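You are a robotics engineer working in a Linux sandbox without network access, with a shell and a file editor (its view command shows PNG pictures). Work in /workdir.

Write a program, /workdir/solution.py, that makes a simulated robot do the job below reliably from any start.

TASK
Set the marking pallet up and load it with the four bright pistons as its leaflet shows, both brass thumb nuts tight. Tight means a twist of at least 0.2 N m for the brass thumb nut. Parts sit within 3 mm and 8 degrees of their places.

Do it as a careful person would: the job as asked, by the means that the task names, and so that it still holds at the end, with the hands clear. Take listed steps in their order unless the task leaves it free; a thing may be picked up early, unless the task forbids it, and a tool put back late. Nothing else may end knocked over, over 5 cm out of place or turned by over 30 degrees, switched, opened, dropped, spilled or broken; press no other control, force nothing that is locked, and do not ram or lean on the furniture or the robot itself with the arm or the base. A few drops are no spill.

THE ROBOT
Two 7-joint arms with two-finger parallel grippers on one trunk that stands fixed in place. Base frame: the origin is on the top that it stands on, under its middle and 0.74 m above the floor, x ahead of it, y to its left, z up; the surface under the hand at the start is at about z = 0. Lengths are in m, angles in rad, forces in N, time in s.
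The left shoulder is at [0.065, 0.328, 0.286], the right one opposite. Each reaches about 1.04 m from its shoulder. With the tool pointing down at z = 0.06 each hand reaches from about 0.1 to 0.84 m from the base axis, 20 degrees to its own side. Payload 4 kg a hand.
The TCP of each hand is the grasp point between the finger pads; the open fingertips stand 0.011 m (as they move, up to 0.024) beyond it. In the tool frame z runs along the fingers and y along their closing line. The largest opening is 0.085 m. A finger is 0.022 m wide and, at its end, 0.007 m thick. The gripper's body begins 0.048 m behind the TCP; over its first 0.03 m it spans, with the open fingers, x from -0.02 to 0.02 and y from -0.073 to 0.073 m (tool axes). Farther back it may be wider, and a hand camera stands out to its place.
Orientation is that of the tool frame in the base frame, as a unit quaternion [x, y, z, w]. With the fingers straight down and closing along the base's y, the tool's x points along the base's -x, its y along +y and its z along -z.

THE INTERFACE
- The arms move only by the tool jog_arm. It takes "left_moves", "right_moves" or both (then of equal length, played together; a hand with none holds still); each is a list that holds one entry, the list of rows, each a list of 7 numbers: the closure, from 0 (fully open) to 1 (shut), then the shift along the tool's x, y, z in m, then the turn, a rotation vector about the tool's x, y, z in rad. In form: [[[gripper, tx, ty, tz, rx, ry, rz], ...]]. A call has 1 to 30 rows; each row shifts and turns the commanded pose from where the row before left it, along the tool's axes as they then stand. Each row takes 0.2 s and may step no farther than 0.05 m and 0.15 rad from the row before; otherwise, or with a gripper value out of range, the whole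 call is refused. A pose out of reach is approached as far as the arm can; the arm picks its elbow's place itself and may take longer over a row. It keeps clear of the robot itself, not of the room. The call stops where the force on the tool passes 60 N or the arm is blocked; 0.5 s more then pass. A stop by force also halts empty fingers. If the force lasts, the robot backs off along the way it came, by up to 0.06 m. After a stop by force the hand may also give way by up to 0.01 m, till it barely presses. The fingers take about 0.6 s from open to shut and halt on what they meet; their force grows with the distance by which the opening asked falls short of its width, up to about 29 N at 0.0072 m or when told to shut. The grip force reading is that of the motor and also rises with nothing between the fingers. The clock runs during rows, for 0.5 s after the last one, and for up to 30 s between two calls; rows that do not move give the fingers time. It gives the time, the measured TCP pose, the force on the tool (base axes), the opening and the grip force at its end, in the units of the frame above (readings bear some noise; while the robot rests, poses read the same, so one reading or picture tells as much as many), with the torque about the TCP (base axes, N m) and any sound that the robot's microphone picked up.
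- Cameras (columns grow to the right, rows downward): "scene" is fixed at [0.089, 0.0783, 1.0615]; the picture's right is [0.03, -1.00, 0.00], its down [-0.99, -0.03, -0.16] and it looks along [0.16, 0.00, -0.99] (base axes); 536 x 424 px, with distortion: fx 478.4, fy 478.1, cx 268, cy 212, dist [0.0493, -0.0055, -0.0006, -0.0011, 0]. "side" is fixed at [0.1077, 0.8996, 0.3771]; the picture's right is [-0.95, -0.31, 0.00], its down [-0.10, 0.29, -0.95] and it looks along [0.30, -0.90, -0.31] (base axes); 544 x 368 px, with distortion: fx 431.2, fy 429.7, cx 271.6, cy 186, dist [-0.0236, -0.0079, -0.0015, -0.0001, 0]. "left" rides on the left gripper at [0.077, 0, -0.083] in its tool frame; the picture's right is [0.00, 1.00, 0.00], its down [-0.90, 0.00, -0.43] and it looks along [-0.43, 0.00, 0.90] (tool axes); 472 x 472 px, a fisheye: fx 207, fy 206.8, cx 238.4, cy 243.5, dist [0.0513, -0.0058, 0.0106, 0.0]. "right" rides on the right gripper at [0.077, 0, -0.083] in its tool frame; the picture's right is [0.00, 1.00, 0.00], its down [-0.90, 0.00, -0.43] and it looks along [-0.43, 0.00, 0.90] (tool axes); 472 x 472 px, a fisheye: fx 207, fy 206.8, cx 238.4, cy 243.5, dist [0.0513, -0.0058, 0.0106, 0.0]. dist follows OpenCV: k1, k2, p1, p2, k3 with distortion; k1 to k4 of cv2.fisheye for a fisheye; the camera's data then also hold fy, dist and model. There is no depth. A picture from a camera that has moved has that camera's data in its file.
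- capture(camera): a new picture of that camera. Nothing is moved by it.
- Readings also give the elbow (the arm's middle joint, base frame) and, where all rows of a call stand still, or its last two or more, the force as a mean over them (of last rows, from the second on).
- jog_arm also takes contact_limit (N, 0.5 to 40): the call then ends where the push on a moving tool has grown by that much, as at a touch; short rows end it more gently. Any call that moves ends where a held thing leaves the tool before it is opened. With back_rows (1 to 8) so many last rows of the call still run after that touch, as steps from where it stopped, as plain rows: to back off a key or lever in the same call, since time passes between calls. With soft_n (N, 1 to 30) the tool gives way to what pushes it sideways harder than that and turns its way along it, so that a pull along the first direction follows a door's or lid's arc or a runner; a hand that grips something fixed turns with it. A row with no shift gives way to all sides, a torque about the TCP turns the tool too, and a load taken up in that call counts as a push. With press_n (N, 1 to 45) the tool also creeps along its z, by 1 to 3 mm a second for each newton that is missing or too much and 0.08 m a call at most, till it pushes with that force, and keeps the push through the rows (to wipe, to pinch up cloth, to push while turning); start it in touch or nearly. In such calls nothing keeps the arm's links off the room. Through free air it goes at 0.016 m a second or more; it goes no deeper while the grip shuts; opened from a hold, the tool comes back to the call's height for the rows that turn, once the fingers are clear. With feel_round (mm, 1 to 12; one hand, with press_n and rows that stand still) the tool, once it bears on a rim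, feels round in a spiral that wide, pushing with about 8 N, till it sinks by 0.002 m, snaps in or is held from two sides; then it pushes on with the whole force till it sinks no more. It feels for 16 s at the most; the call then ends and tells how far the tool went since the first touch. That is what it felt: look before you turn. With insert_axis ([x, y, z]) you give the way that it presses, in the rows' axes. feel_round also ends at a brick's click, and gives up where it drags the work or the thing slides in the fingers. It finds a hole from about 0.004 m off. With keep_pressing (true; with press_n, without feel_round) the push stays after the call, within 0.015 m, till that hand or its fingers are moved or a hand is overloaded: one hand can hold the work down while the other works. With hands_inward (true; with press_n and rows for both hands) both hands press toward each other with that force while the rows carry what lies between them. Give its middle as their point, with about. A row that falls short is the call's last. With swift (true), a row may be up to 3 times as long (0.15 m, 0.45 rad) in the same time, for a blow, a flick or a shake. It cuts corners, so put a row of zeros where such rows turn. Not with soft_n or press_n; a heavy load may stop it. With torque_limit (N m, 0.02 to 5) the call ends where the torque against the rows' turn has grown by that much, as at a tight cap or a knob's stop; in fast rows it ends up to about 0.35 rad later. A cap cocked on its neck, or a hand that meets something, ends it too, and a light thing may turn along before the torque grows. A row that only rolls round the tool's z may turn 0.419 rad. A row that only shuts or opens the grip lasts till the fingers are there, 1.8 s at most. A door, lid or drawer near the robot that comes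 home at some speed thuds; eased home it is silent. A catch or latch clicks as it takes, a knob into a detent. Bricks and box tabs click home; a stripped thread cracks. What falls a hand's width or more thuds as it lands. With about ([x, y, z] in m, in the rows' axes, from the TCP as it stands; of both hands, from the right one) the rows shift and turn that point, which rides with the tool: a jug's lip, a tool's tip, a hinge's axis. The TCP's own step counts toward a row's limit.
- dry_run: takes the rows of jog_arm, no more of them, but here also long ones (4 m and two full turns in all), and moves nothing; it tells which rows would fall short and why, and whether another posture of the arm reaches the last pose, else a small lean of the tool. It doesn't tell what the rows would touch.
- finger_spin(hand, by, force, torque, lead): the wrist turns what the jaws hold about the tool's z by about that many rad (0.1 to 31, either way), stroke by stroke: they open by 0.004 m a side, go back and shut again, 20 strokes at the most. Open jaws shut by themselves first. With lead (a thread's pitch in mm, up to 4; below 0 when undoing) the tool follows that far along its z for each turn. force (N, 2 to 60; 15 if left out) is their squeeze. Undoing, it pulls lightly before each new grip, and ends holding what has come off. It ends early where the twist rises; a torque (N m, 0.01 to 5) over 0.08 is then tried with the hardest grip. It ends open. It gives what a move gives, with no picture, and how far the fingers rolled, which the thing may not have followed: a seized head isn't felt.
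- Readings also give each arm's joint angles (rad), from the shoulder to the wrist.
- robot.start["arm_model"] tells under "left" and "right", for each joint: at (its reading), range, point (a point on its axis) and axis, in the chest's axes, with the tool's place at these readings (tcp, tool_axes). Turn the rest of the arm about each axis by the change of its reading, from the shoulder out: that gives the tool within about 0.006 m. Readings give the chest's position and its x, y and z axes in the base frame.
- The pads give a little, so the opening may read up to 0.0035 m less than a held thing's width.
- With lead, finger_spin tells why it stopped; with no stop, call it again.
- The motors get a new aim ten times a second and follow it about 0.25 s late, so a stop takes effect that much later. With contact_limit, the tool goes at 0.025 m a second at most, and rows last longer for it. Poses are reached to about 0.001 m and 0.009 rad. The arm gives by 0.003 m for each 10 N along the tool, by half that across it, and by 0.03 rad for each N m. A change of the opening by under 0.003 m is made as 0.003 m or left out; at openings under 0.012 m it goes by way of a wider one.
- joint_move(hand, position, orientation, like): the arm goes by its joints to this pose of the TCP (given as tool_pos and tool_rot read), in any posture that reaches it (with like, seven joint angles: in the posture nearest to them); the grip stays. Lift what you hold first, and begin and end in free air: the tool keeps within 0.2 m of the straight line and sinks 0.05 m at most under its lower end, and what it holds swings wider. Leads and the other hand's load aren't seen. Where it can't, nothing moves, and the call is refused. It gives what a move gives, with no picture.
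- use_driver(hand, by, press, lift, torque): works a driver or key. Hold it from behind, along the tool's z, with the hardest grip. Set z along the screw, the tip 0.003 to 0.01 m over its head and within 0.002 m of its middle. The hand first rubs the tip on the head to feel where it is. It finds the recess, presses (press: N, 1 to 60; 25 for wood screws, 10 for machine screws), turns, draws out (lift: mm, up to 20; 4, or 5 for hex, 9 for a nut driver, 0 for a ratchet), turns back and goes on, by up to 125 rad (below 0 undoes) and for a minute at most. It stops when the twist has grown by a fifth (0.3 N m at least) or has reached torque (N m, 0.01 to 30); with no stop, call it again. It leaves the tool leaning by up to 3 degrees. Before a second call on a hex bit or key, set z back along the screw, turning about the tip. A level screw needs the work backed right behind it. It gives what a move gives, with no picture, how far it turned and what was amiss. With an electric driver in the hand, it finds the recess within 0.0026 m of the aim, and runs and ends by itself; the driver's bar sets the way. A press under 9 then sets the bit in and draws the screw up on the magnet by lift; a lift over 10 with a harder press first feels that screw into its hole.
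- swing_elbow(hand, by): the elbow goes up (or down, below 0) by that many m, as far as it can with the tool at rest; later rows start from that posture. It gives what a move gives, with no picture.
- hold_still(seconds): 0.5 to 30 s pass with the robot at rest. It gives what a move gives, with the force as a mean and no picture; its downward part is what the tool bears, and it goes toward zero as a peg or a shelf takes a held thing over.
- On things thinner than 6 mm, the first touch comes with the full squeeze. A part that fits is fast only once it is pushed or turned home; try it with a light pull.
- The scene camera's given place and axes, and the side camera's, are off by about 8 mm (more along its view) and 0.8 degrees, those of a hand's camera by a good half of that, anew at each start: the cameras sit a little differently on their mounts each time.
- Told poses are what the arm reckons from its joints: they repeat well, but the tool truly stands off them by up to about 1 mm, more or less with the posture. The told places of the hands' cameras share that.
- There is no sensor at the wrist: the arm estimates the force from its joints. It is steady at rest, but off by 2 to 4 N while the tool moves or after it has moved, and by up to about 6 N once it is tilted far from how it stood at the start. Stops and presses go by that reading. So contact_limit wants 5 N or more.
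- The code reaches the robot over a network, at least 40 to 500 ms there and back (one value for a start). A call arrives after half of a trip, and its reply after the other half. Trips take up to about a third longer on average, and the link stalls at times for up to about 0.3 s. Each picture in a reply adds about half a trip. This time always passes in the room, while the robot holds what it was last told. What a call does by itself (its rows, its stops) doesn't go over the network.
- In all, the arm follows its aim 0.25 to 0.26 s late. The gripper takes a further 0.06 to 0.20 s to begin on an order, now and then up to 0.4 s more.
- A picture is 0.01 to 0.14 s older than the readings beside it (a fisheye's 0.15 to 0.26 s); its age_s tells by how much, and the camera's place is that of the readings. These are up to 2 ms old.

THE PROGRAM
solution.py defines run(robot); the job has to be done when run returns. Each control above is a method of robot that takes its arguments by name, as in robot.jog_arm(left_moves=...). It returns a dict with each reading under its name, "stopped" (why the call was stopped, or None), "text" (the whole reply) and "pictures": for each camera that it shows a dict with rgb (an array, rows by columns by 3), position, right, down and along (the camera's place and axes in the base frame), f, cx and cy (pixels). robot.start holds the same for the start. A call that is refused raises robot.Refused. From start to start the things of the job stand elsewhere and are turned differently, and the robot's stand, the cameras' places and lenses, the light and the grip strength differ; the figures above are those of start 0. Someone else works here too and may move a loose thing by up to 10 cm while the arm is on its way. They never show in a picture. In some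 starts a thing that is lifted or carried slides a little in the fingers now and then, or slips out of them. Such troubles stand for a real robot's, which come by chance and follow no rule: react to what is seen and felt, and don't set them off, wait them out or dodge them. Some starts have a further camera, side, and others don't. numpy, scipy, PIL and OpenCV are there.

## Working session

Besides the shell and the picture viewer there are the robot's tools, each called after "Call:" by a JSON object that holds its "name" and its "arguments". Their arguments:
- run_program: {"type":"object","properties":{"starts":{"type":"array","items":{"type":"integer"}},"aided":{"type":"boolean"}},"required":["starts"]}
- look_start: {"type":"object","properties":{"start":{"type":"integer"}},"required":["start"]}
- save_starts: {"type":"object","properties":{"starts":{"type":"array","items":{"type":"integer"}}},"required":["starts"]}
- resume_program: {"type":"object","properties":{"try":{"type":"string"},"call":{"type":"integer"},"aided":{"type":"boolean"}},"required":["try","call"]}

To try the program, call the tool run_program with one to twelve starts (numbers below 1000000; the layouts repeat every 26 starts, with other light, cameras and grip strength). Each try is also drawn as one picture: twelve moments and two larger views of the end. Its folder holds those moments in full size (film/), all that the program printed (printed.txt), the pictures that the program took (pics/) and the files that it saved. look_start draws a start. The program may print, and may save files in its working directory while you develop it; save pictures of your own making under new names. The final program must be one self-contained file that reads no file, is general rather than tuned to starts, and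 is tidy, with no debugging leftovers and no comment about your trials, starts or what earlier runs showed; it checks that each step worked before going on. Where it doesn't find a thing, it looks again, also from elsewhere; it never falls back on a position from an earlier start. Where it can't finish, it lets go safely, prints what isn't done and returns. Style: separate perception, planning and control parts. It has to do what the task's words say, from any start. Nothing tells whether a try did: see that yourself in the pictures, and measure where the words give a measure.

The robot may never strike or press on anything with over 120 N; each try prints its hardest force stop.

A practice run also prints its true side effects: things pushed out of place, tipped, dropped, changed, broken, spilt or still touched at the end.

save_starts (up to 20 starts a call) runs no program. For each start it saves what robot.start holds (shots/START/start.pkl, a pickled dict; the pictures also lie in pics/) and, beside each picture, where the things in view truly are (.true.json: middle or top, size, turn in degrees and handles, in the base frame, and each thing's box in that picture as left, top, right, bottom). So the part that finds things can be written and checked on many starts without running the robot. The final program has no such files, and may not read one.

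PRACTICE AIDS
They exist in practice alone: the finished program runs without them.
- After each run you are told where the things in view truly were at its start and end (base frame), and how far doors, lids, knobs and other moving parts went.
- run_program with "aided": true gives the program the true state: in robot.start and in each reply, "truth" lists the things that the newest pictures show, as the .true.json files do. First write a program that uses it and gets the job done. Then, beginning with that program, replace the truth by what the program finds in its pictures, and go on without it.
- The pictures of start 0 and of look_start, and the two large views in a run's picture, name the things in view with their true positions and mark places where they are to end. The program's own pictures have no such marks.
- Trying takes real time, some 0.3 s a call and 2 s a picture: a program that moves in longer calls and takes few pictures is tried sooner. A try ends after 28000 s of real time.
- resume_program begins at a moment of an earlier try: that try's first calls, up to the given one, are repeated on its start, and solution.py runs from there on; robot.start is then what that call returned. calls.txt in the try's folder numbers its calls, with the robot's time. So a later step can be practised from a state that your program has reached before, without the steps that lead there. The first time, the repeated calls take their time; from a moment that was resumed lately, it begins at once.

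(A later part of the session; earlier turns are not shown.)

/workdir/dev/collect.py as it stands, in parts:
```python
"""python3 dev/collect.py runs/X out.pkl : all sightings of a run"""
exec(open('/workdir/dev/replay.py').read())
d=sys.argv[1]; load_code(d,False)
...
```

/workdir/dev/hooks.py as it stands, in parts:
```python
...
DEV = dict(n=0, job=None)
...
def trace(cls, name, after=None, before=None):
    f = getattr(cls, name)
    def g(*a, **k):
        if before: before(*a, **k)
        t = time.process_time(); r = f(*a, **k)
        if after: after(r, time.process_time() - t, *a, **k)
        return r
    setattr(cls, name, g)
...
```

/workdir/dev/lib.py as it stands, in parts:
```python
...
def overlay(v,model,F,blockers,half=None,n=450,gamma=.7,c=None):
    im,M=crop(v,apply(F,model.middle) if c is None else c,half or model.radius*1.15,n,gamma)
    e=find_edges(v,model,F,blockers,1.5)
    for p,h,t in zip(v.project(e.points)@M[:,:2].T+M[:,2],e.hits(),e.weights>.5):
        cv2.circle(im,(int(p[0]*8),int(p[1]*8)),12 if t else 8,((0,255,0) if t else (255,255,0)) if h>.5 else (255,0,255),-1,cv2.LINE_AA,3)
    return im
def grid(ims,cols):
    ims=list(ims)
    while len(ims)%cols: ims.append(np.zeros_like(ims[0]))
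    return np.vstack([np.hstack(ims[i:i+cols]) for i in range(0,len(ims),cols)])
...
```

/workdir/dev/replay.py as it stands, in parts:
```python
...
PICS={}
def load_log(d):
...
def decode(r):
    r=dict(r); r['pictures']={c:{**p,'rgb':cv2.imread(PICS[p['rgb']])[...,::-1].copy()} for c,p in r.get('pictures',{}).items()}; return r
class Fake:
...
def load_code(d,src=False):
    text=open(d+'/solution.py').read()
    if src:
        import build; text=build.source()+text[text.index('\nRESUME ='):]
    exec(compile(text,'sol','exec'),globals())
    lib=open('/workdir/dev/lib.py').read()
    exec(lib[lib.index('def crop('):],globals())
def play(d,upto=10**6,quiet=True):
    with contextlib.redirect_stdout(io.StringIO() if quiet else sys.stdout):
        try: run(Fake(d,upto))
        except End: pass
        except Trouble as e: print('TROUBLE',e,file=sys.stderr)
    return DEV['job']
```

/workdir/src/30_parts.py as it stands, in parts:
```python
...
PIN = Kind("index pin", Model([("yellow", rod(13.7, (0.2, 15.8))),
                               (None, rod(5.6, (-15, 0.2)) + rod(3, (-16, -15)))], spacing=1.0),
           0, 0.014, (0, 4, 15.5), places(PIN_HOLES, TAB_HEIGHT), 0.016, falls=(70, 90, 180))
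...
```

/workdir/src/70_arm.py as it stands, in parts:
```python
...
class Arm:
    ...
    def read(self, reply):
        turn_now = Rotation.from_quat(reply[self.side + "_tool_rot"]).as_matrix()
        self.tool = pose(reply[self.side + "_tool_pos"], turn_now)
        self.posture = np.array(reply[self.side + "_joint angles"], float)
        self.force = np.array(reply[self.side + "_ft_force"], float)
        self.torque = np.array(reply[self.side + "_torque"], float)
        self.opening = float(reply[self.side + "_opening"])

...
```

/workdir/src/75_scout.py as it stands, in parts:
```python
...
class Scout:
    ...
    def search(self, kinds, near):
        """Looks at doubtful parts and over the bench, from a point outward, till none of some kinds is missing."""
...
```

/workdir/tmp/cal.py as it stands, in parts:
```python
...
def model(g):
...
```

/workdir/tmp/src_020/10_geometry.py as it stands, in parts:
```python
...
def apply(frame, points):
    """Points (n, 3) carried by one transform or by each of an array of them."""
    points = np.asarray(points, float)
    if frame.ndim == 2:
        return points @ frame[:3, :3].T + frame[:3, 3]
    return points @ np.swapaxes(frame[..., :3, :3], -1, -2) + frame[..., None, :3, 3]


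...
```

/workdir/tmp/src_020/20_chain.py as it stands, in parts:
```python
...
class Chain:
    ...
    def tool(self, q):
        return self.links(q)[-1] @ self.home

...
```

```bash
cd /workdir; cat > dev/log.sh <<'EOF'
#!/bin/bash
# brief log of a run
grep -v "^  #\|held sup\|pallet sup\|== STATE\|focus\|seated\|update " runs/$1/printed.txt | cut -c1-${2:-150}
EOF
chmod +x dev/log.sh; dev/log.sh 021_start25 | sed -n 1,95p
```

```text
     + blue spigot (214.5 480.1 10.0) yaw 104.8 tilt 0.0 sc 0.77 gr 2.07 S
     + index pin (383.8 496.4 16.0) yaw -0.1 tilt 0.0 sc 0.78 gr 1.92 S
     + mask plate (415.4 88.0 0.3) yaw 166.8 tilt 0.7 sc 0.89 gr 2.04 L
     + narrow piston (177.8 366.0 -0.0) yaw -81.8 tilt 0.0 sc 0.81 gr 1.90 S
     + wide piston (152.8 199.9 -0.0) yaw -67.9 tilt 0.0 sc 0.89 gr 2.00 S
     + wide piston (240.5 141.9 -0.0) yaw 37.0 tilt 0.0 sc 0.85 gr 1.92 S
     + key (409.4 593.4 20.0) yaw 84.6 tilt 0.0 sc 0.72 gr 2.13 S
     + spacer sleeve (385.3 353.2 18.0) yaw 0.2 tilt 0.0 sc 0.55 gr 1.62 S
     + narrow piston (41.2 135.9 0.0) yaw -48.1 tilt 0.0 sc 0.84 gr 1.71 S
     + spacer sleeve (228.1 19.1 24.5) yaw -33.1 tilt 108.0 sc 0.57 gr 1.90 L
     + spacer sleeve (232.0 -23.7 -0.0) yaw 0.8 tilt 0.0 sc 0.59 gr 1.88 S
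     - spacer sleeve (385.3 353.2 18.0) yaw 0.2 tilt 0.0 sc 0.55 gr 1.62 S
     + blue spigot (71.7 569.3 10.4) yaw 141.8 tilt 5.4 sc 0.77 gr 2.14 L
     + red spigot (523.7 685.9 10.9) yaw -86.7 tilt 11.3 sc 0.76 gr 2.28 L
     + thumb nut (435.4 663.2 20.0) yaw 0.0 tilt 0.0 sc 0.78 gr 2.04 S
== mount (2.2 1.3 -0.2) yaw -0.1 tilt 0.3 pallet (345.5 312.9 18.0) yaw 177.0 tilt 0.0
     + red spigot (80.9 697.4 10.9) yaw -56.9 tilt 13.4 sc 0.80 gr 2.06 L
     + index pin (537.8 767.7 16.0) yaw -0.2 tilt 0.0 sc 0.80 gr 1.50 S
     + index pin (432.7 776.0 16.0) yaw -0.2 tilt 0.0 sc 0.82 gr 1.40 S
     + thumb nut (436.0 720.5 20.0) yaw -0.1 tilt 0.0 sc 0.88 gr 1.26 S
     + index pin (306.4 774.1 13.6) yaw 34.8 tilt 35.5 sc 0.78 gr 1.42 L
     + spacer sleeve (387.6 721.1 20.0) yaw -0.0 tilt 0.0 sc 0.89 gr 1.19 S
     + spacer sleeve (387.6 673.0 20.0) yaw -0.8 tilt 0.0 sc 0.94 gr 1.15 S
     - spacer sleeve (228.1 19.1 24.5) yaw -33.1 tilt 108.0 sc 0.57 gr 1.90 L
     - spacer sleeve (232.0 -23.7 -0.0) yaw 0.8 tilt 0.0 sc 0.59 gr 1.88 S
== SURVEY
     blue spigot (214.1 480.7 10.0) yaw 104.8 tilt 0.0 sc 0.80 gr 1.47 S
     blue spigot (68.1 570.8 9.9) yaw 137.4 tilt 2.1 sc 0.84 gr 1.60 L
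     index pin (384.1 496.7 16.0) yaw 0.3 tilt 0.0 sc 1.00 gr 1.18 S
     index pin (537.8 767.7 16.0) yaw -0.4 tilt 0.0 sc 1.05 gr 0.89 S
     index pin (432.7 776.1 16.0) yaw 0.7 tilt 0.0 sc 1.09 gr 1.00 S
     index pin (304.9 765.6 7.4) yaw -177.9 tilt 91.7 sc 0.91 gr 0.87 L
     key (409.6 593.2 20.0) yaw 86.8 tilt 0.0 sc 0.83 gr 1.19 S
     mask plate (415.4 87.2 0.0) yaw 167.1 tilt 0.0 sc 0.94 gr 1.50 S
     narrow piston (177.6 365.0 -0.0) yaw -83.8 tilt 0.0 sc 0.94 gr 1.19 S
     narrow piston (41.2 135.9 0.0) yaw -48.1 tilt 0.0 sc 0.84 gr 1.71 S
     red spigot (525.0 687.6 10.7) yaw -87.4 tilt 10.6 sc 0.90 gr 0.82 L
     red spigot (79.6 697.9 10.7) yaw -54.6 tilt 12.5 sc 0.88 gr 1.55 L
     spacer sleeve (387.8 720.5 20.0) yaw 0.0 tilt 0.0 sc 1.07 gr 0.82 S
     spacer sleeve (387.6 673.0 20.0) yaw -0.8 tilt 0.0 sc 0.94 gr 1.15 S
     thumb nut (435.7 664.6 20.0) yaw -0.5 tilt 0.0 sc 0.87 gr 0.87 S
     thumb nut (435.9 720.4 20.0) yaw 0.9 tilt 0.0 sc 1.05 gr 0.88 S
     wide piston (152.5 199.6 -0.0) yaw -67.9 tilt 0.0 sc 0.97 gr 1.24 S
     wide piston (240.5 141.9 -0.0) yaw 37.0 tilt 0.0 sc 0.85 gr 1.92 S
== PICK blue spigot (68.1 570.8 9.9) yaw 137.4 tilt 2.1 sc 0.84 gr 1.60 L left cost 1.2 pitch 8 goal 1.7s
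== PUT (303.5 275.1 18.0) yaw -3.0 tilt 0.0 cost 0.6
== PICK blue spigot (214.7 480.2 10.0) yaw 104.7 tilt 0.0 sc 0.86 gr 1.15 S left cost 1.9 pitch 0 goal 2.0s
== PUT (387.3 350.6 18.0) yaw 176.9 tilt 0.0 cost 0.6
== PICK red spigot (525.0 687.6 10.7) yaw -87.4 tilt 10.6 sc 0.90 gr 0.82 L left cost 0.6 pitch 0 goal 9.5s
== PUT (383.4 270.8 18.0) yaw -3.1 tilt 0.0 cost 0.4
== PICK red spigot (79.6 697.9 10.7) yaw -54.6 tilt 12.5 sc 0.88 gr 1.55 L left cost 1.4 pitch 0 goal 0.7s
== PUT (308.0 354.7 18.0) yaw 177.0 tilt 0.0 cost 0.9
== PICK index pin (432.7 776.1 16.0) yaw 0.7 tilt 0.0 sc 1.09 gr 1.00 S left cost 0.8 pitch 0 goal 2.9s
== PUT (389.9 392.4 24.0) yaw -2.7 tilt 0.0 cost 0.8
     tab hole off by [ 0.7  0.4 -0.5]
== PICK index pin (384.1 496.7 16.0) yaw 0.3 tilt 0.0 sc 1.00 gr 1.18 S left cost 0.6 pitch 0 goal 0.9s
the index pin slipped out of the fingers
== INSPECT
     + index pin (382.5 495.2 16.0) yaw -0.0 tilt 0.0 sc 0.82 gr 1.44 S
== PICK index pin (537.7 767.4 16.0) yaw 1.9 tilt 0.0 sc 0.99 gr 0.81 S left cost 0.9 pitch 0 goal 2.4s
== PUT (381.3 228.9 24.0) yaw -47.4 tilt 0.0 cost 0.9
     tab hole off by [ 0.2 -0.7 -0.6]
== PICK index pin (305.0 765.5 7.2) yaw -177.8 tilt 90.9 sc 0.84 gr 0.94 L left cost 6.9 pitch 60 goal 0.9s
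== PUT (310.0 396.5 24.0) yaw -33.3 tilt 0.0 cost 3.9
     tab hole off by [-0.1  0.5 -0.6]
== PUT (309.8 396.8 24.0) yaw -33.3 tilt 0.0 cost 3.5
     tab hole off by [ 0.2 -0.1 -0.4]
== PICK index pin (382.5 495.2 16.0) yaw -0.0 tilt 0.0 sc 0.82 gr 1.44 S left cost 0.9 pitch 8 goal 1.5s
== PUT (300.8 233.3 24.0) yaw -92.7 tilt 0.0 cost 0.9
     tab hole off by [ 0.7 -0.1 -0.2]
== PICK wide piston (152.5 199.6 -0.0) yaw -67.9 tilt 0.0 sc 0.97 gr 1.24 S left cost 2.3 pitch 22 goal 33.4s
== PUT (387.5 350.6 24.0) yaw -3.0 tilt 0.0 cost 0.6
== PUT (387.7 350.7 24.0) yaw -3.0 tilt 0.0 cost 0.4
== PICK wide piston (239.7 140.1 -0.0) yaw 34.2 tilt 0.0 sc 1.04 gr 0.63 S left cost 0.8 pitch 8 goal 1.6s
== PUT (303.5 275.3 24.0) yaw -3.1 tilt 0.0 cost 0.5
== PICK narrow piston (176.7 365.9 -0.0) yaw -79.7 tilt 0.0 sc 1.02 gr 0.58 S left cost 2.1 pitch 30 goal 2.9s
== PUT (307.6 354.9 31.0) yaw -3.0 tilt 0.0 cost 0.9
== PUT (307.6 355.1 31.0) yaw -3.0 tilt 0.0 cost 0.8
== PUT (307.5 355.1 31.0) yaw -3.0 tilt 0.0 cost 1.0
== PUT (420.0 480.0 0.0) yaw 44.9 tilt 0.0 cost 1.1
== INSPECT
== PICK narrow piston (41.2 135.9 0.0) yaw -48.1 tilt 0.0 sc 0.84 gr 1.71 S left cost 1.5 pitch 15 goal 3.7s
== PUT (383.7 270.7 31.0) yaw -3.0 tilt 0.0 cost 0.5
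== PICK narrow piston (419.0 480.7 -0.1) yaw 42.4 tilt 0.3 sc 0.82 gr 0.67 S left cost 0.8 pitch 8 goal 0.9s
== PUT (308.0 354.7 31.0) yaw 177.0 tilt 0.0 cost 0.8
== PUT (307.8 354.8 31.0) yaw 177.0 tilt 0.0 cost 0.5
== PUT (307.8 354.9 31.0) yaw 177.0 tilt 0.0 cost 0.7
== PUT (420.0 480.0 0.0) yaw -106.2 tilt 0.0 cost 0.2
== INSPECT
== PICK narrow piston (420.7 482.0 0.5) yaw -104.8 tilt 0.7 sc 0.95 gr 0.73 S left cost 0.7 pitch 8 goal 0.7s
== PUT (307.8 354.8 31.0) yaw 177.0 tilt 0.0 cost 0.8
== PUT (307.8 355.0 31.0) yaw 176.9 tilt 0.0 cost 0.5
== PUT (307.8 355.0 31.0) yaw 177.0 tilt 0.0 cost 1.0
== PUT (420.0 480.0 0.0) yaw -141.1 tilt 0.0 cost 0.5
== INSPECT
```

```bash
cd /workdir; f=runs/021_start25/printed.txt; n=$(grep -n "== PICK index pin (305.0" $f | cut -d: -f1); sed -n "$n,+62p" $f | cut -c1-250
```

```text
== PICK index pin (305.0 765.5 7.2) yaw -177.8 tilt 90.9 sc 0.84 gr 0.94 L left cost 6.9 pitch 60 goal 0.9s
  #178 l joint  [495.7 516.  174.6] e F[0.5 0.1 0.6] op 22.4 t 372 
  #179 l joint  [302.2 820.2  88.9] e F[ 0.2 -0.3  0.9] op 22.4 t 375 
  #180 l jog_a  [302.7 820.   89.2] e[ 0.  -0.2  0.1] F[ 0.2 -0.4  0.9] op 22.4 t 376 
  #181 capture
     focus index pin (305.0 765.5 7.2) yaw -177.7 tilt 91.6 sc 0.88 gr 0.93 L d [ 0. -0. -0.] r [ 0.7  0.1 -0. ]
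  #182 l jog_a  [302.7 821.5  88.5] e[0.2 0.4 0.1] F[-0.6 -0.5  1.1] op 22.4 t 377 
  #183 l jog_a {'contact_limit': 9} [304.6 784.6  28.6] e[ 0.4  0.1 -0.2] F[1.2 0.  1.1] op 22.4 t 381 
  #184 capture
     focus index pin (305.2 765.5 7.3) yaw -177.6 tilt 90.9 sc 0.72 gr 0.63 L d [-0.1  0.1  0. ] r [-0.7  0.  -0. ]
  #185 l jog_a  [304.5 784.6  28.5] e[ 0.3  0.1 -0.3] F[ 1.2 -0.1  1.1] op 13.6 t 383 
  #186 l jog_a  [304.2 784.6 148.3] e[ 0.   0.1 -0.3] F[-2.1  1.1 -0.5] op 13.6 t 385 
== PUT (310.0 396.5 24.0) yaw -33.3 tilt 0.0 cost 3.9
  #187 l joint  [321.4 414.3 154.1] e F[-0.2  2.   0.7] op 13.6 t 396 
  #188 l jog_a  [321.5 414.5 154.1] e[-0.2 -0.1 -0.7] F[-0.2  2.   0.7] op 13.6 t 396 
  #189 capture
     held sup 0.48 n 57 shift [-1.9 -1.   1.1] rot [-0.1  0.2 -0.1]
     pallet sup 0.91 n 172 d [ 0.6 -1.  -0.2] r [-0.  -0.1 -0.1]
  #190 l jog_a  [321.4 415.5 154.4] e[ 0.7  0.  -0.4] F[0.2 1.  0.7] op 13.6 t 398 
  #191 l jog_a {'contact_limit': 12} [320.2 414.8  67.8] e[-0.5 -0.7 -0.2] F[-1.4  1.1  4. ] op 13.6 t 402 
  #192 capture
     held sup 0.66 n 58 shift [ 0.1 -0.1  0.2] rot [-0.1  0.2 -0.1]
     pallet sup 0.89 n 209 d [ 0.4 -0.  -0.3] r [-0.1 -0.1 -0.1]
     tab hole off by [-0.1  0.5 -0.6]
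  #193 l jog_a  [320.2 415.7  63.2] e[-0.2 -0.5  0.1] F[-1.3 -2.2  2.5] op 13.6 t 403 
  #194 l jog_a {'contact_limit': 8.0} [320.2 415.8  61.2] e[-0.2 -0.4  4.6] F[-1.3 -0.8  3.2] op 13.6 t 404 stopped in row 3: TOUCH
  #195 l jog_a {'press_n': 10, 'feel_round': 3.0} [317.9 418.4  53.8] e[-2.5  2.2 -7.4] F[-0.3  0.8  5.3] op 13.6 t 412 went: [-0.0025, 0.0022, -0.0071] | stopped in row 2: it sank and bears again, or is held from two sides; the commanded pose is now
  #196 l jog_a {'contact_limit': 8.0} [318.  418.3  56.3] e[ 0.1 -0.1 -0.3] F[-0.9  0.1  2.1] op 13.6 t 413 
  #197 l jog_a  [318.  418.3  56.3] e[-0.   0.4 -0.3] F[-0.9  0.2  2.2] op 13.6 t 414 
  #198 l jog_a {'contact_limit': 8.0} [318.2 418.1  54. ] e[ 0.2  0.2 10.9] F[-0.5  0.4  3.2] op 13.6 t 415 stopped in row 4: TOUCH
  #199 l jog_a {'press_n': 10, 'feel_round': 3.0} [316.2 418.4  51.2] e[-1.8  0.5 -2.8] F[-0.9 -5.7  8.7] op 13.6 t 432 went: [-0.002, 0.0, -0.0024]
  #200 l jog_a {'contact_limit': 8.0} [315.7 418.5  51.4] e[-0.5  0.1  8.3] F[-1.3 -3.5  1.9] op 13.6 t 433 stopped in row 3: TOUCH
  #201 l jog_a {'press_n': 10, 'feel_round': 3.0} [315.  417.3  49.4] e[-1.2 -1.1 -2. ] F[ 3.9 -1.1 10. ] op 13.6 t 451 went: [-0.001, -0.0012, -0.0019]
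  #202 l jog_a {'contact_limit': 8.0} [314.1 417.3  49.8] e[-0.9  0.   6.7] F[1.3 0.1 2.2] op 13.6 t 452 stopped in row 3: TOUCH
  #203 l jog_a  [314.4 417.  154.6] e[-0.6 -0.3 -0.2] F[-2.  -0.3  0. ] op 13.6 t 455 
== PUT (309.8 396.8 24.0) yaw -33.3 tilt 0.0 cost 3.5
  #204 l joint  [320.  415.2 156.8] e F[-1.6 -2.7  3.2] op 13.6 t 456 
  #205 l jog_a  [320.  415.4 156.9] e[-0.7 -0.3 -0.2] F[-1.7 -2.7  3.2] op 13.6 t 457 
  #206 capture
     held sup 0.52 n 48 shift [ 1.8  0.1 -0.6] rot [-0.  -0.4  0. ]
     pallet sup 0.91 n 165 d [ 0.1 -0.3 -0.1] r [ 0.  -0.1 -0. ]
  #207 l jog_a  [320.8 416.8 156.9] e[-0.   0.6 -0.2] F[-0.8 -2.7  2.9] op 13.6 t 459 
  #208 l jog_a {'contact_limit': 12} [321.1 416.4  66.4] e[0.3 0.2 0.3] F[-0.7 -2.1  3.7] op 13.6 t 464 
  #209 capture
     held sup 0.53 n 42 shift [ 1.5  0.3 -0.7] rot [0.  0.1 0. ]
     pallet sup 0.90 n 212 d [ 0.3  0.1 -0.6] r [-0.1 -0.1 -0.1]
     tab hole off by [ 0.2 -0.1 -0.4]
  #210 l jog_a  [321.9 416.6  59.8] e[0.6 0.6 0.3] F[-1.  -2.2  4.1] op 13.6 t 465 
  #211 l jog_a {'contact_limit': 8.0} [321.8 416.5  55.7] e[0.5 0.5 2.7] F[-1.2 -1.5  9.5] op 13.6 t 466 
  #212 l jog_a  [321.8 416.3  55.7] e[0.7 0.2 2.7] F[-1.1 -1.8  9.6] op 13.6 t 467 
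  #213 l jog_a {'contact_limit': 8.0} [321.7 416.2  55.8] e[ 0.6  0.1 16.3] F[-1.4 -2.   5. ] op 13.6 t 469 stopped in row 3: TOUCH
  #214 l jog_a {'press_n': 10, 'feel_round': 3.0} [320.7 421.1  48.9] e[-0.4  5.  -6.9] F[1.2 0.2 2.6] op 13.6 t 481 went: [-0.0012, 0.0048, -0.0068] | stopped in row 2: it sank and bears again, or is held from two sides; the commanded pose is now th
  #215 l jog_a {'contact_limit': 8.0} [320.8 421.1  48.9] e[0.1 0.  9.4] F[ 1.3 -0.2  2.9] op 13.6 t 482 stopped in row 3: TOUCH
  #216 l jog_a {'press_n': 10, 'feel_round': 3.0} [323.4 419.4  39.3] e[ 2.7 -1.7 -9.6] F[ 0.8 -1.1  2.3] op 13.6 t 489 went: [0.0023, -0.0018, -0.0096] | stopped in row 2: it sank and bears again, or is held from two sides; the commanded pose is now
  #217 l jog_a {'contact_limit': 8.0} [323.4 419.4  39.3] e[ 0.   0.  -0.2] F[ 0.5 -1.   2.2] op 13.6 t 490 
  #218 l jog_a  [323.4 419.5  39.3] e[ 0.   0.1 -0.2] F[ 0.7 -0.5  1.8] op 22.4 t 491 
  #219 l jog_a  [323.4 419.2  89.3] e[ 0.  -0.2 -0.2] F[-2.2 -0.5  0. ] op 22.4 t 493 
  #220 capture
     seated index pin (311.4 397.4 23.8) yaw -33.8 tilt 0.2 sc 0.60 gr 0.88 S vs release d [ 1.3  1.4 -0.2] r [-0.1  0.2 -0. ] vs goal d [-1.8 -0.5 -0.2] r [-0.1 -0.2  0. ]
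     pallet sup 0.89 n 205 d [-0.  -0.1 -0.5] r [-0.  -0.1  0. ]
  #221 l jog_a  [323.2 419.5 157. ] e[-0.2  0.1 -0.1] F[ 0.9  0.  -2.1] op 22.4 t 495 
== STATE 221 index pin
== PICK index pin (382.5 495.2 16.0) yaw -0.0 tilt 0.0 sc 0.82 gr 1.44 S left cost 0.9 pitch 8 goal 1.5s
```

```bash
cd /workdir; f=runs/021_start25/printed.txt; n=$(grep -n "== PUT (307.6 354.9 31.0)" $f | head -1| cut -d: -f1); sed -n "$n,+22p" $f | cut -c1-250
```

```text
== PUT (307.6 354.9 31.0) yaw -3.0 tilt 0.0 cost 0.9
  #306 l joint  [308.2 362.6 161.9] e F[-3.5 -1.4 -1.3] op 44.1 t 756 
  #307 l jog_a  [308.  362.4 162.1] e[-0.   0.3 -0.2] F[-3.6 -1.3 -1.2] op 44.1 t 757 
  #308 capture
     held sup 0.77 n 208 shift [-0.6  0.3  0.3] rot [-0.1  0.7  0.1]
     pallet sup 0.91 n 272 d [ 0.1 -0.5 -0.3] r [-0.2 -0.1  0. ]
  #309 l jog_a  [307.4 363.  161.9] e[-0.3 -0.  -0.4] F[-3.6 -0.8 -2.1] op 44.1 t 760 
  #310 l jog_a {'contact_limit': 12} [307.7 362.5  97.9] e[-0.  -0.5 -0.3] F[-0.8  1.8  0.1] op 44.1 t 794 
  #311 capture
     held sup 0.83 n 209 shift [-0.2 -0.   0.2] rot [-0.  -0.1  0. ]
     pallet sup 0.92 n 206 d [ 0.2  0.1 -0.1] r [ 0. -0.  0.]
  #312 l jog_a  [307.6 363.   92.9] e[-0.1 -0.3 -0.3] F[0.4 1.2 0.8] op 44.1 t 795 
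  #313 l jog_a {'contact_limit': 8.0} [307.7 363.5  87.1] e[-0.   0.2 15.9] F[-1.9  0.6  2. ] op 44.1 t 797 stopped in row 4: TOUCH
  #314 l jog_a {'press_n': 10, 'feel_round': 3.0} [308.1 361.2  87. ] e[ 0.4 -2.1 -0.1] F[ 0.8  2.3 10.6] op 44.1 t 814 went: [0.0002, -0.0026, -0.0001]
  #315 l jog_a {'contact_limit': 8.0} [307.1 360.   86.2] e[-1.  -1.2 15. ] F[-1.4  0.8 -0.5] op 44.1 t 815 stopped in row 3: TOUCH
  #316 l jog_a {'press_n': 10, 'feel_round': 3.0} [307.7 361.4  86.4] e[-0.4  0.2  0.2] F[-1.1  3.9  6.7] op 44.1 t 833 went: [0.0009, 0.001, 0.0003]
  #317 l jog_a {'contact_limit': 8.0} [307.7 360.6  86. ] e[ 0.  -0.8 14.8] F[-0.8  1.3  0. ] op 44.1 t 834 stopped in row 3: TOUCH
  #318 l jog_a  [307.  359.3 162.4] e[-0.7 -2.1  0.1] F[-2.   1.5 -2.2] op 44.1 t 836 
== PUT (307.6 355.1 31.0) yaw -3.0 tilt 0.0 cost 0.8
  #319 l joint  [307.5 363.1 161.8] e F[-1.8 -0.6 -1.2] op 44.1 t 837 
  #320 l jog_a  [307.5 362.9 161.9] e[-0.3 -0.4 -0.3] F[-1.8 -0.6 -1.1] op 44.1 t 838 
  #321 capture
     held sup 0.77 n 188 shift [-1.   0.2 -0.3] rot [-0.1  3.7  0.3]
```

```bash
cd /workdir; ls runs/021_start25/pics | sed -n 1,12p; cat > dev/pic.py <<'EOF'
"""python3 dev/pic.py run call1 call2 ... [--crop x0 y0 x1 y1] -> tmp/p.png"""
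import sys; exec(open('/workdir/dev/replay.py').read())
a=sys.argv[1:]; box=None
if '--crop' in a: i=a.index('--crop'); box=[int(v) for v in a[i+1:i+5]]; a=a[:i]
d='/workdir/runs/'+a[0]; log=load_log(d); import re
off=0
m=re.search(r'#(\d+)',open(d+'/printed.txt').read()); off=int(m.group(1))-1
ims=[]
for n in a[1:]:
    name,kw,r=log[int(n)-off]; im=cv2.imread(PICS[list(r['pictures'].values())[0]['rgb']])
    if box: im=im[box[1]:box[3],box[0]:box[2]]
    s=(1500//min(len(a)-1,3) if len(a)>2 else 900)/im.shape[1]; im=cv2.resize(im,None,fx=s,fy=s,interpolation=cv2.INTER_CUBIC)
    im=(255*(im/255.)**.75).astype(np.uint8); cv2.putText(im,n,(5,22),0,.7,(0,0,255),2); ims.append(im)
c=min(3,len(ims))
while len(ims)%c: ims.append(0*ims[0])
cv2.imwrite('/workdir/tmp/p.png',np.vstack([np.hstack(ims[i:i+c]) for i in range(0,len(ims),c)]))
EOF
python3 dev/pic.py 021_start25 184 189 192 206 209 220 --crop 118 90 358 330
```

```text
000_left.json
000_left.png
000_right.json
000_right.png
000_scene.json
000_scene.png
000_side.json
000_side.png
007_left.json
007_left.png
010_left.json
010_left.png
```

View /workdir/tmp/p.png

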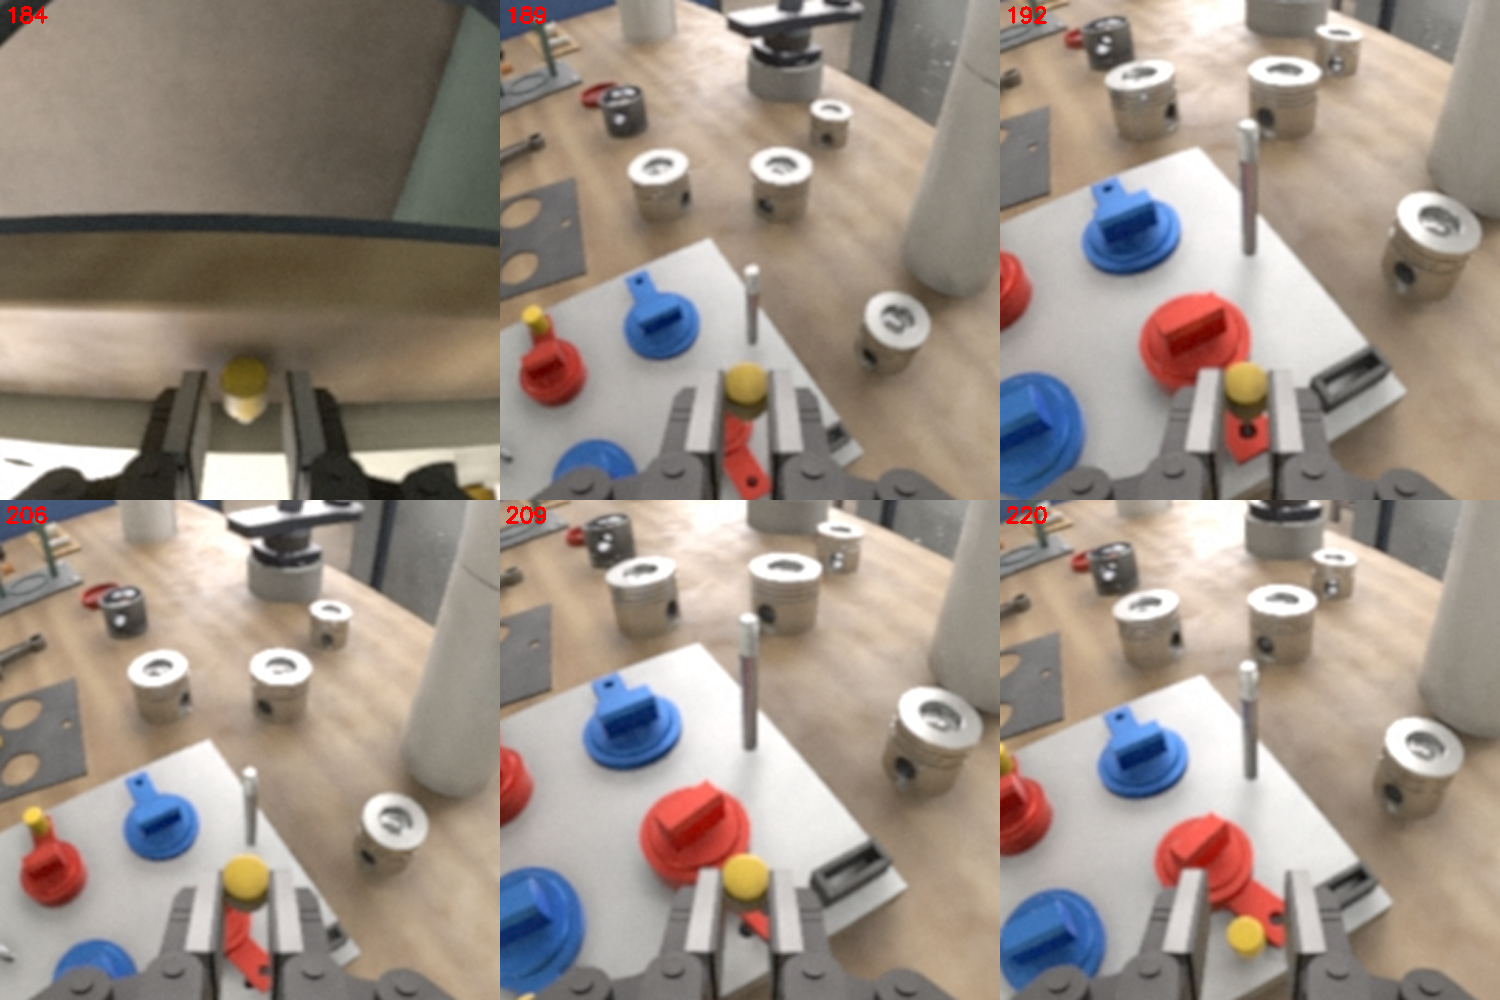

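```bash
cd /workdir; cat > tmp/a.py <<'EOF'
exec(open('/workdir/dev/replay.py').read())
d='/workdir/runs/021_start25'; load_code(d)
ims=[]
def after(r,t,sc,v,k,tool,hold):
    if k is PIN and DEV['n'] in (189,192,206,209):
        ims.append(overlay(v,k.model,tool@hold,v.blockers,half=.02,n=370,gamma=.6)); ims.append(overlay(v,k.model,tool@r.frame,v.blockers,half=.02,n=370,gamma=.6,c=apply(tool@hold,k.model.middle)))
trace(Scene,'find_held',after)
play(d,221)
cv2.imwrite('/workdir/tmp/p.png',grid(ims,4))
EOF
time python3 tmp/a.py; grep -h -A14 "== PUT.* 24.0) yaw" runs/021_start25/printed.txt | grep "held sup" | head -12
```

```text
     held sup 0.65 n 42 shift [-0.1  0.2 -0. ] rot [-0.2 -0.1 -0. ]
     held sup 0.61 n 42 shift [-0.  -0.1  0. ] rot [0.1 0.1 0. ]
     held sup 0.69 n 42 shift [ 0.1 -0.4  0.8] rot [-0.  -0.3 -0. ]
     held sup 0.73 n 43 shift [ 0.3  0.3 -0.7] rot [-0.   0.6  0. ]
     held sup 0.48 n 57 shift [-1.9 -1.   1.1] rot [-0.1  0.2 -0.1]
     held sup 0.66 n 58 shift [ 0.1 -0.1  0.2] rot [-0.1  0.2 -0.1]
     held sup 0.52 n 48 shift [ 1.8  0.1 -0.6] rot [-0.  -0.4  0. ]
     held sup 0.53 n 42 shift [ 1.5  0.3 -0.7] rot [0.  0.1 0. ]
     held sup 0.73 n 45 shift [ 0.1 -0.3  1.6] rot [ 0.1 -0.3  0. ]
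     held sup 0.64 n 45 shift [-0.1  0.  -0.4] rot [ 0.   0.3 -0. ]
     held sup 0.78 n 257 shift [-1.4  0.5  0.6] rot [ 0.1 -0.  -0. ]
     held sup 0.78 n 257 shift [ 0.1  0.  -0.1] rot [ 0.1 -0.3 -0. ]
real	0m48.078s
user	0m54.384s
sys	0m1.756s
```

View /workdir/tmp/p.png

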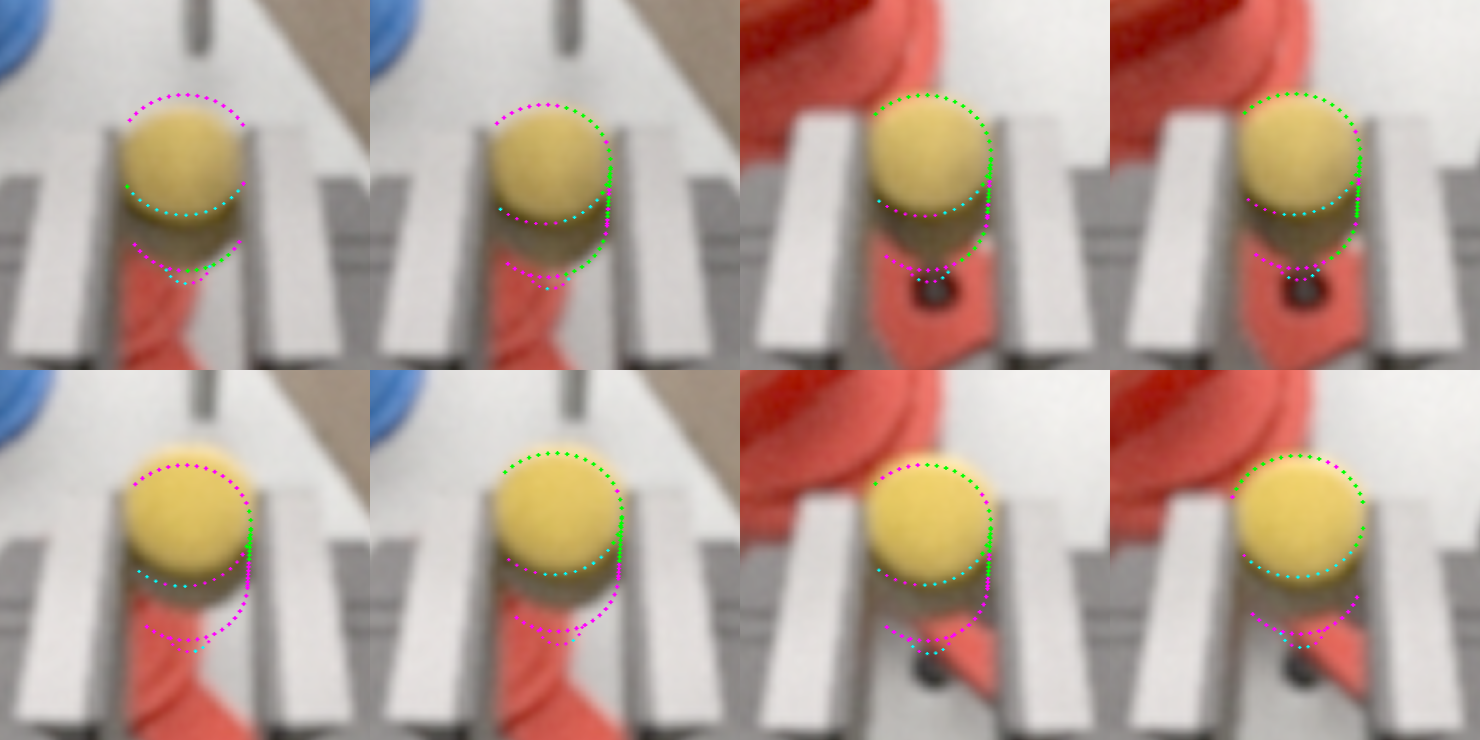

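```bash
cd /workdir; f=runs/021_start25/printed.txt; n=$(grep -n "== PICK narrow piston (420.5 479.3" $f | head -1| cut -d: -f1); sed -n "$n,\$p" $f | grep "capture\|== P\|== INS" | head -48 | cut -c1-60 | tr '\n' ' ' | sed 's/capture//g; s/  */ /g'; echo; n=$(grep -n "== PUT (257.5 317.5" $f | head -1| cut -d: -f1); sed -n "$n,\$p" $f | cut -c1-330 | head -24
```

```text
== PICK narrow piston (420.5 479.3 1.2) yaw 150.6 tilt 0.3 s #587 #590 == PUT (307.9 354.8 31.0) yaw -3.0 tilt 0.0 cost 0.7 #595 #598 == PUT (307.8 354.9 31.0) yaw -3.0 tilt 0.0 cost 0.5 #608 #611 == PUT (307.7 354.9 31.0) yaw -3.0 tilt 0.0 cost 0.8 #621 #624 #633 == PICK key (409.6 593.9 20.0) yaw 88.6 tilt 0.0 sc 0.69 gr #637 #640 == PICK key (411.2 624.2 31.3) yaw 91.1 tilt 77.1 sc 0.79 gr #644 #647 == PICK key (412.6 625.5 36.9) yaw 87.2 tilt 80.8 sc 0.72 gr #658 #661 == PICK key (410.6 592.4 20.0) yaw 90.5 tilt 0.0 sc 0.67 gr #667 #670 == PUT (263.7 401.5 18.0) yaw -3.0 tilt 0.0 cost 0.8 #675 #678 #683 == PICK spacer sleeve (388.2 672.3 20.0) yaw -1.2 tilt 0.0 s #687 #690 == PUT (433.4 308.2 18.0) yaw -49.3 tilt 0.0 cost 0.3 #695 #698 #705 == PICK spacer sleeve (387.8 720.3 20.0) yaw -0.7 tilt 0.0 s #709 #712 == PUT (257.9 317.6 18.0) yaw 71.4 tilt 0.0 cost 0.7 #717 #720 #727 == INSPECT #731 #734 #737 == PICK index pin (338.7 408.9 25.0) yaw 80.4 tilt 90.5 sc 0 
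== PUT (257.5 317.5 73.5) yaw 105.1 tilt 0.0 cost 0.8
  #862 l joint  [259.9 317.6 152.4] e F[1.3 0.9 0. ] op 25.9 t 2536 
  #863 l jog_a  [260.  317.5 152.4] e[-0.1  0.1  0.4] F[1.2 0.8 0. ] op 25.9 t 2537 
  #864 capture
     held sup 0.92 n 63 shift [0.1 0.5 0.8] rot [ 0.1 -0.4 -0. ]
     pallet sup 0.34 n 29 d [-0.7  0.9 -0. ] r [ 0.  -0.  -0.3]
  #865 l jog_a  [260.  317.6 152.4] e[ 0.  -0.3  0.4] F[1.3 0.8 0. ] op 25.9 t 2538 
  #866 l jog_a {'contact_limit': 12} [260.  318.2 129.9] e[0.  0.3 0.1] F[1.2 1.6 3.1] op 25.9 t 2540 
  #867 capture
     held sup 0.83 n 61 shift [-0.  -0.1 -0.3] rot [ 0.1 -0.7  0. ]
     pallet sup 0.54 n 5 d [-5.2  0.2 -0. ] r [-0.  -0.   0.1]
  #868 l jog_a  [260.2 318.  125.1] e[0.5 0.2 0.6] F[0.9 1.4 2.5] op 25.9 t 2541 
  #869 l jog_a {'contact_limit': 8.0} [260.2 317.5 113.4] e[ 0.5 -0.3  1.4] F[-1.7  2.4  3.7] op 25.9 t 2543 stopped in row 5: TOUCH
  #870 l finge {'by': 25, 'force': 15, 'torque': 0.32000000000000006, 'lead': 1.25} [260.4 317.8 119.2] e F[ 1.9 -0.7  0.4] op 0.0 t 2606 fingers rolled: 13.456 | strokes: 5 | stopped: the grip shut on nothing
  #871 l finge {'by': 25, 'force': 15, 'torque': 0.32000000000000006, 'lead': 1.25} [260.4 317.8 119.2] e F[ 2.  -0.7  0.3] op 0.0 t 2609 fingers rolled: 0.0 | strokes: 0 | stopped: the jaws are shut, and hold nothing
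  #872 l finge {'by': 25, 'force': 15, 'torque': 0.32000000000000006, 'lead': 1.25} [260.4 317.8 119.2] e F[ 1.9 -0.6  0.3] op 0.0 t 2611 fingers rolled: 0.0 | strokes: 0 | stopped: the jaws are shut, and hold nothing
  #873 l finge {'by': 25, 'force': 15, 'torque': 0.32000000000000006, 'lead': 1.25} [260.4 317.8 119.2] e F[ 1.9 -0.6  0.4] op 0.0 t 2613 fingers rolled: 0.0 | strokes: 0 | stopped: the jaws are shut, and hold nothing
  #874 l finge {'by': 25, 'force': 15, 'torque': 0.32000000000000006, 'lead': 1.25} [260.4 317.8 119.2] e F[ 2.  -0.6  0.3] op 0.0 t 2616 fingers rolled: 0.0 | strokes: 0 | stopped: the jaws are shut, and hold nothing
  #875 l finge {'by': 25, 'force': 15, 'torque': 0.32000000000000006, 'lead': 1.25} [260.4 317.8 119.2] e F[ 1.9 -0.7  0.2] op 0.0 t 2618 fingers rolled: 0.0 | strokes: 0 | stopped: the jaws are shut, and hold nothing
  #876 l finge {'by': 25, 'force': 15, 'torque': 0.32000000000000006, 'lead': 1.25} [260.4 317.8 119.2] e F[ 1.9 -0.7  0.3] op 0.0 t 2620 fingers rolled: 0.0 | strokes: 0 | stopped: the jaws are shut, and hold nothing
  #877 l jog_a  [260.4 317.8 119.2] e[0. 0. 0.] F[1.2 0.4 0.4] op 34.7 t 2621 
  #878 l jog_a  [260.5 317.4 168.8] e[ 0.1 -0.4 -0.4] F[-0.1 -0.1  0.3] op 34.7 t 2623 
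  #879 capture
     seated thumb nut (258.6 316.7 74.2) yaw -81.6 tilt 0.1 sc 0.78 gr 0.95 S vs release d [1.  0.9 0.7] r [ 0.  -0.1 -0. ] vs goal d [-1.1  0.8  0.7] r [0.1 0.1 0. ]
```

```bash
cd /workdir; f=runs/021_start9/printed.txt; n=$(grep -n "== PICK thumb" $f | head -1| cut -d: -f1); sed -n "$n,\$p" $f | grep -v "sup \|capture" | cut -c1-260 | sed "s/{'by': 25, 'force': 15, 'torque': 0.32000000000000006, 'lead': 1.25}//" | head -64; python3 dev/pic.py 021_start25 633 675 683 695 717 727 
```

```text
== PICK thumb nut (486.3 814.4 20.0) yaw -9.3 tilt 0.0 sc 0.98 gr 0.61 S left cost 0.7 pitch 0 goal 0.6s
  #446 l joint  [380.9 710.7 157.7] e F[ 0.3 -1.2 -1.4] op 21.6 t 1055 
  #447 l joint  [486.1 814.5 120.5] e F[ 0.5 -3.7 -0.1] op 21.6 t 1057 
  #448 l jog_a  [486.1 814.5 120.6] e[-0.2  0.1 -0.2] F[ 0.6 -3.8 -0.3] op 52.4 t 1059 
     focus thumb nut (486.5 814.4 20.0) yaw -8.3 tilt 0.0 sc 0.91 gr 0.94 S d [0.2 0.1 0. ] r [-0.   0.   1.1]
  #450 l jog_a  [486.1 814.4 120.6] e[-0.4 -0.  -0.2] F[ 0.5 -3.8 -0.2] op 52.4 t 1060 
  #451 l jog_a {'contact_limit': 9} [486.3 814.4  50.6] e[-0.2 -0.  -0.2] F[ 1.3 -1.6  0.5] op 52.4 t 1064 
     focus thumb nut (486.5 814.4 20.0) yaw -7.5 tilt 0.0 sc 0.93 gr 0.64 S d [-0. -0.  0.] r [ 0.  -0.   0.8]
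  #453 l jog_a  [486.3 814.3  50.3] e[-0.2 -0.1 -0.5] F[ 1.  -1.1  0.8] op 26.8 t 1066 
  #454 l jog_a  [486.7 814.4 150. ] e[ 0.2 -0.  -0.8] F[ 1.  -2.4  0.7] op 0.0 t 1068 stopped in row 7: the held thing left the tool; the commanded pose is now the measured one
the thumb nut slipped out of the fingers
== STATE 454 thumb nut
  #455 l joint  [422.6 848.5 187.1] e F[ 0.  -1.7  0. ] op 0.0 t 1071 
  #456 l jog_a  [423.  848.3 186.8] e[-0.3 -0.2 -0.2] F[ 0.  -1.7  0.1] op 85.2 t 1072 
     + thumb nut (496.7 762.2 20.0) yaw -0.1 tilt 0.0 sc 0.85 gr 1.21 S
== PICK thumb nut (486.4 870.3 20.0) yaw -0.4 tilt 0.0 sc 0.91 gr 0.73 S left cost 0.5 pitch 0 goal 0.3s
  #458 l joint  [486.8 870.4 120.4] e F[-0.3 -2.9  0.5] op 85.2 t 1075 
  #459 l jog_a  [486.6 870.5 120.5] e[ 0.2  0.2 -0.3] F[ 0.1 -3.2  0.1] op 52.4 t 1077 
     focus thumb nut (486.6 870.3 20.0) yaw -0.4 tilt 0.0 sc 0.87 gr 0.94 S d [0.1 0.  0. ] r [ 0. -0.  0.]
  #461 l jog_a  [486.5 870.5 120.5] e[-0.1  0.2 -0.3] F[ 0.2 -3.2  0.1] op 52.4 t 1079 
  #462 l jog_a {'contact_limit': 9} [486.6 870.2  49.9] e[ 0.  -0.1 -0.9] F[ 1.4 -1.9 -1.9] op 52.4 t 1083 
     focus thumb nut (486.8 870.3 20.0) yaw 4.2 tilt 0.0 sc 0.87 gr 0.64 S d [ 0.2 -0.   0. ] r [-0.   0.   4.6]
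  #464 l jog_a  [486.6 870.2  49.9] e[ 0.  -0.1 -0.9] F[ 2.4 -2.7 -1.8] op 26.8 t 1085 
  #465 l jog_a  [486.2 869.8 150.7] e[-0.4 -0.5 -0.1] F[-1.1  0.4 -2. ] op 26.8 t 1088 
== PUT (337.3 557.4 73.5) yaw -59.0 tilt 0.0 cost 0.7
  #466 l joint  [453.2 731.6 164.6] e F[ 1.2 -1.8 -1.7] op 26.8 t 1090 
  #467 l joint  [337.2 557.4 149.6] e F[ 0.5 -2.9 -0.6] op 26.8 t 1093 
  #468 l jog_a  [337.5 557.6 149.5] e[ 0.2  0.1 -0.4] F[ 0.8 -3.  -0.3] op 26.8 t 1094 
  #470 l jog_a  [337.1 557.3 149.3] e[-0.2  0.3 -0.6] F[ 2.  -1.9 -0.6] op 26.8 t 1096 
  #471 l jog_a {'contact_limit': 12} [337.1 557.1 127. ] e[-0.2  0.1 -0.3] F[ 0.  -2.1  0.5] op 26.8 t 1098 
  #473 l jog_a  [337.1 557.2 122. ] e[0.  0.5 0.2] F[ 1.3 -3.4  0.5] op 26.8 t 1099 
  #474 l jog_a {'contact_limit': 8.0} [337.  556.9 111. ] e[-0.1  0.2  1.7] F[-0.1 -2.5  4.1] op 26.0 t 1101 
  #475 l finge  [336.8 556.1 106.7] e F[ 0.3 -2.9  0.7] op 39.1 t 1162 fingers rolled: 14.137 | strokes: 6
  #476 l finge  [336.3 555.9 102.6] e F[ 1.  -0.4  0.9] op 39.1 t 1234 fingers rolled: 15.708 | strokes: 6
  #477 l finge  [336.9 556.6  98.9] e F[ 0.5 -1.8  1.1] op 40.0 t 1287 fingers rolled: 8.098 | strokes: 5 | stopped: the twist at the wrist rose to the torque asked for
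  #478 l jog_a  [336.9 556.6  98.9] e[0. 0. 0.] F[ 0.9 -1.5  1.1] op 26.0 t 1288 
  #479 l jog_a  [336.8 557.1  98.9] e[-0.1  0.5  0. ] F[ 0.8 -2.   0.4] op 26.0 t 1289 
  #480 l jog_a  [337.  556.6  98.9] e[0.1 0.  0. ] F[ 1.6 -1.3  0.8] op 34.8 t 1290 
== TWIST 0.480
  #481 l jog_a  [337.  556.7  98.9] e[0.1 0.1 0. ] F[ 1.5 -1.4  0.8] op 34.8 t 1291 
  #482 l jog_a  [336.6 557.  149.2] e[-0.3  0.4  0.3] F[ 0.2 -1.  -1.4] op 34.8 t 1293 
     seated thumb nut (337.5 556.1 73.7) yaw -43.5 tilt 0.0 sc 0.79 gr 0.88 S vs release d [ 0.8 -0.5  0.2] r [ 0.  0. -0.] vs goal d [ 0.3 -0.9  0.2] r [ 0. -0.  0.]
  #484 l jog_a  [336.4 557.1 149.9] e[-0.5  0.5 -0. ] F[ 1.1 -1.  -2.2] op 34.8 t 1295 
== STATE 484 thumb nut
== PICK thumb nut (497.7 762.4 20.0) yaw 1.9 tilt 0.0 sc 0.78 gr 0.68 S left cost 0.8 pitch 0 goal 0.3s
  #485 l joint  [497.7 762.3 120.2] e F[-1.2 -3.1  1. ] op 34.8 t 1299 
  #486 l jog_a  [497.6 762.2 120.4] e[-0.1 -0.2 -0.4] F[-0.9 -2.9  1.5] op 52.0 t 1300 
     focus thumb nut (497.1 761.2 20.0) yaw 1.7 tilt 0.0 sc 0.81 gr 0.94 S d [-0.6 -1.1  0. ] r [ 0.  -0.  -0.3]
  #488 l jog_a  [496.8 761.6 120.3] e[-0.3  0.4 -0.5] F[-0.4 -2.4 -0.4] op 52.0 t 1302 
  #489 l jog_a {'contact_limit': 9} [497.1 762.   52.7] e[-0.   0.8  1.9] F[-0.4 -3.9  4.3] op 52.4 t 1306 
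     focus thumb nut (496.6 761.3 20.0) yaw 3.1 tilt 0.0 sc 0.81 gr 0.65 S d [-0.5  0.   0. ] r [0.  0.  1.5]
  #491 l jog_a  [496.9 761.2  51.2] e[-0.2 -0.   0.4] F[ 0.7 -0.8  1.4] op 27.6 t 1308 
  #492 l jog_a  [497.1 761.3 150.8] e[-0.   0.1  0. ] F[ 0.8 -0.1 -1.7] op 27.1 t 1310 
== PUT (161.7 566.9 73.5) yaw 59.5 tilt 0.0 cost 0.6
  #493 l joint  [317.5 707.8 168.6] e F[ 1.1 -1.5 -1.2] op 27.1 t 1312 
  #494 l joint  [161.  566.4 152.6] e F[ 1.1 -0.5 -1.2] op 27.1 t 1315 
  #495 l jog_a  [161.2 566.8 152.7] e[-0.4 -0.1 -0. ] F[ 1.2 -0.3 -1.2] op 27.1 t 1316 
  #497 l jog_a  [161.9 565.9 152.1] e[ 0.5 -0.3 -0.6] F[ 2.4 -1.5 -0.2] op 27.1 t 1317 
  #498 l jog_a {'contact_limit': 12} [161.1 565.9 132.2] e[-0.3 -0.3 -0.7] F[-0.7 -2.4 -0.2] op 27.1 t 1319 
  #500 l jog_a  [161.4 566.3 127.9] e[ 0.  -0.1  0.1] F[ 0.3 -2.2  0.7] op 27.1 t 1320 
  #501 l jog_a {'contact_limit': 8.0} [161.3 566.6 115.2] e[-0.1  0.2 -0.1] F[ 0.4 -2.4  1.4] op 27.1 t 1322 
  #502 l finge  [161.3 566.6 110.5] e F[-0.1 -0.5  0.8] op 14.9 t 1346 fingers rolled: 3.491 | strokes: 2 | stopped: the grip shut on nothing
  #503 l jog_a  [161.3 566.6 110.5] e[0. 0. 0.] F[-0.1 -0.6  0.8] op 14.9 t 1347 
  #504 l jog_a  [161.3 566.6 110.5] e[0. 0. 0.] F[-0.7 -2.6 -1.5] op 14.9 t 1348 
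```

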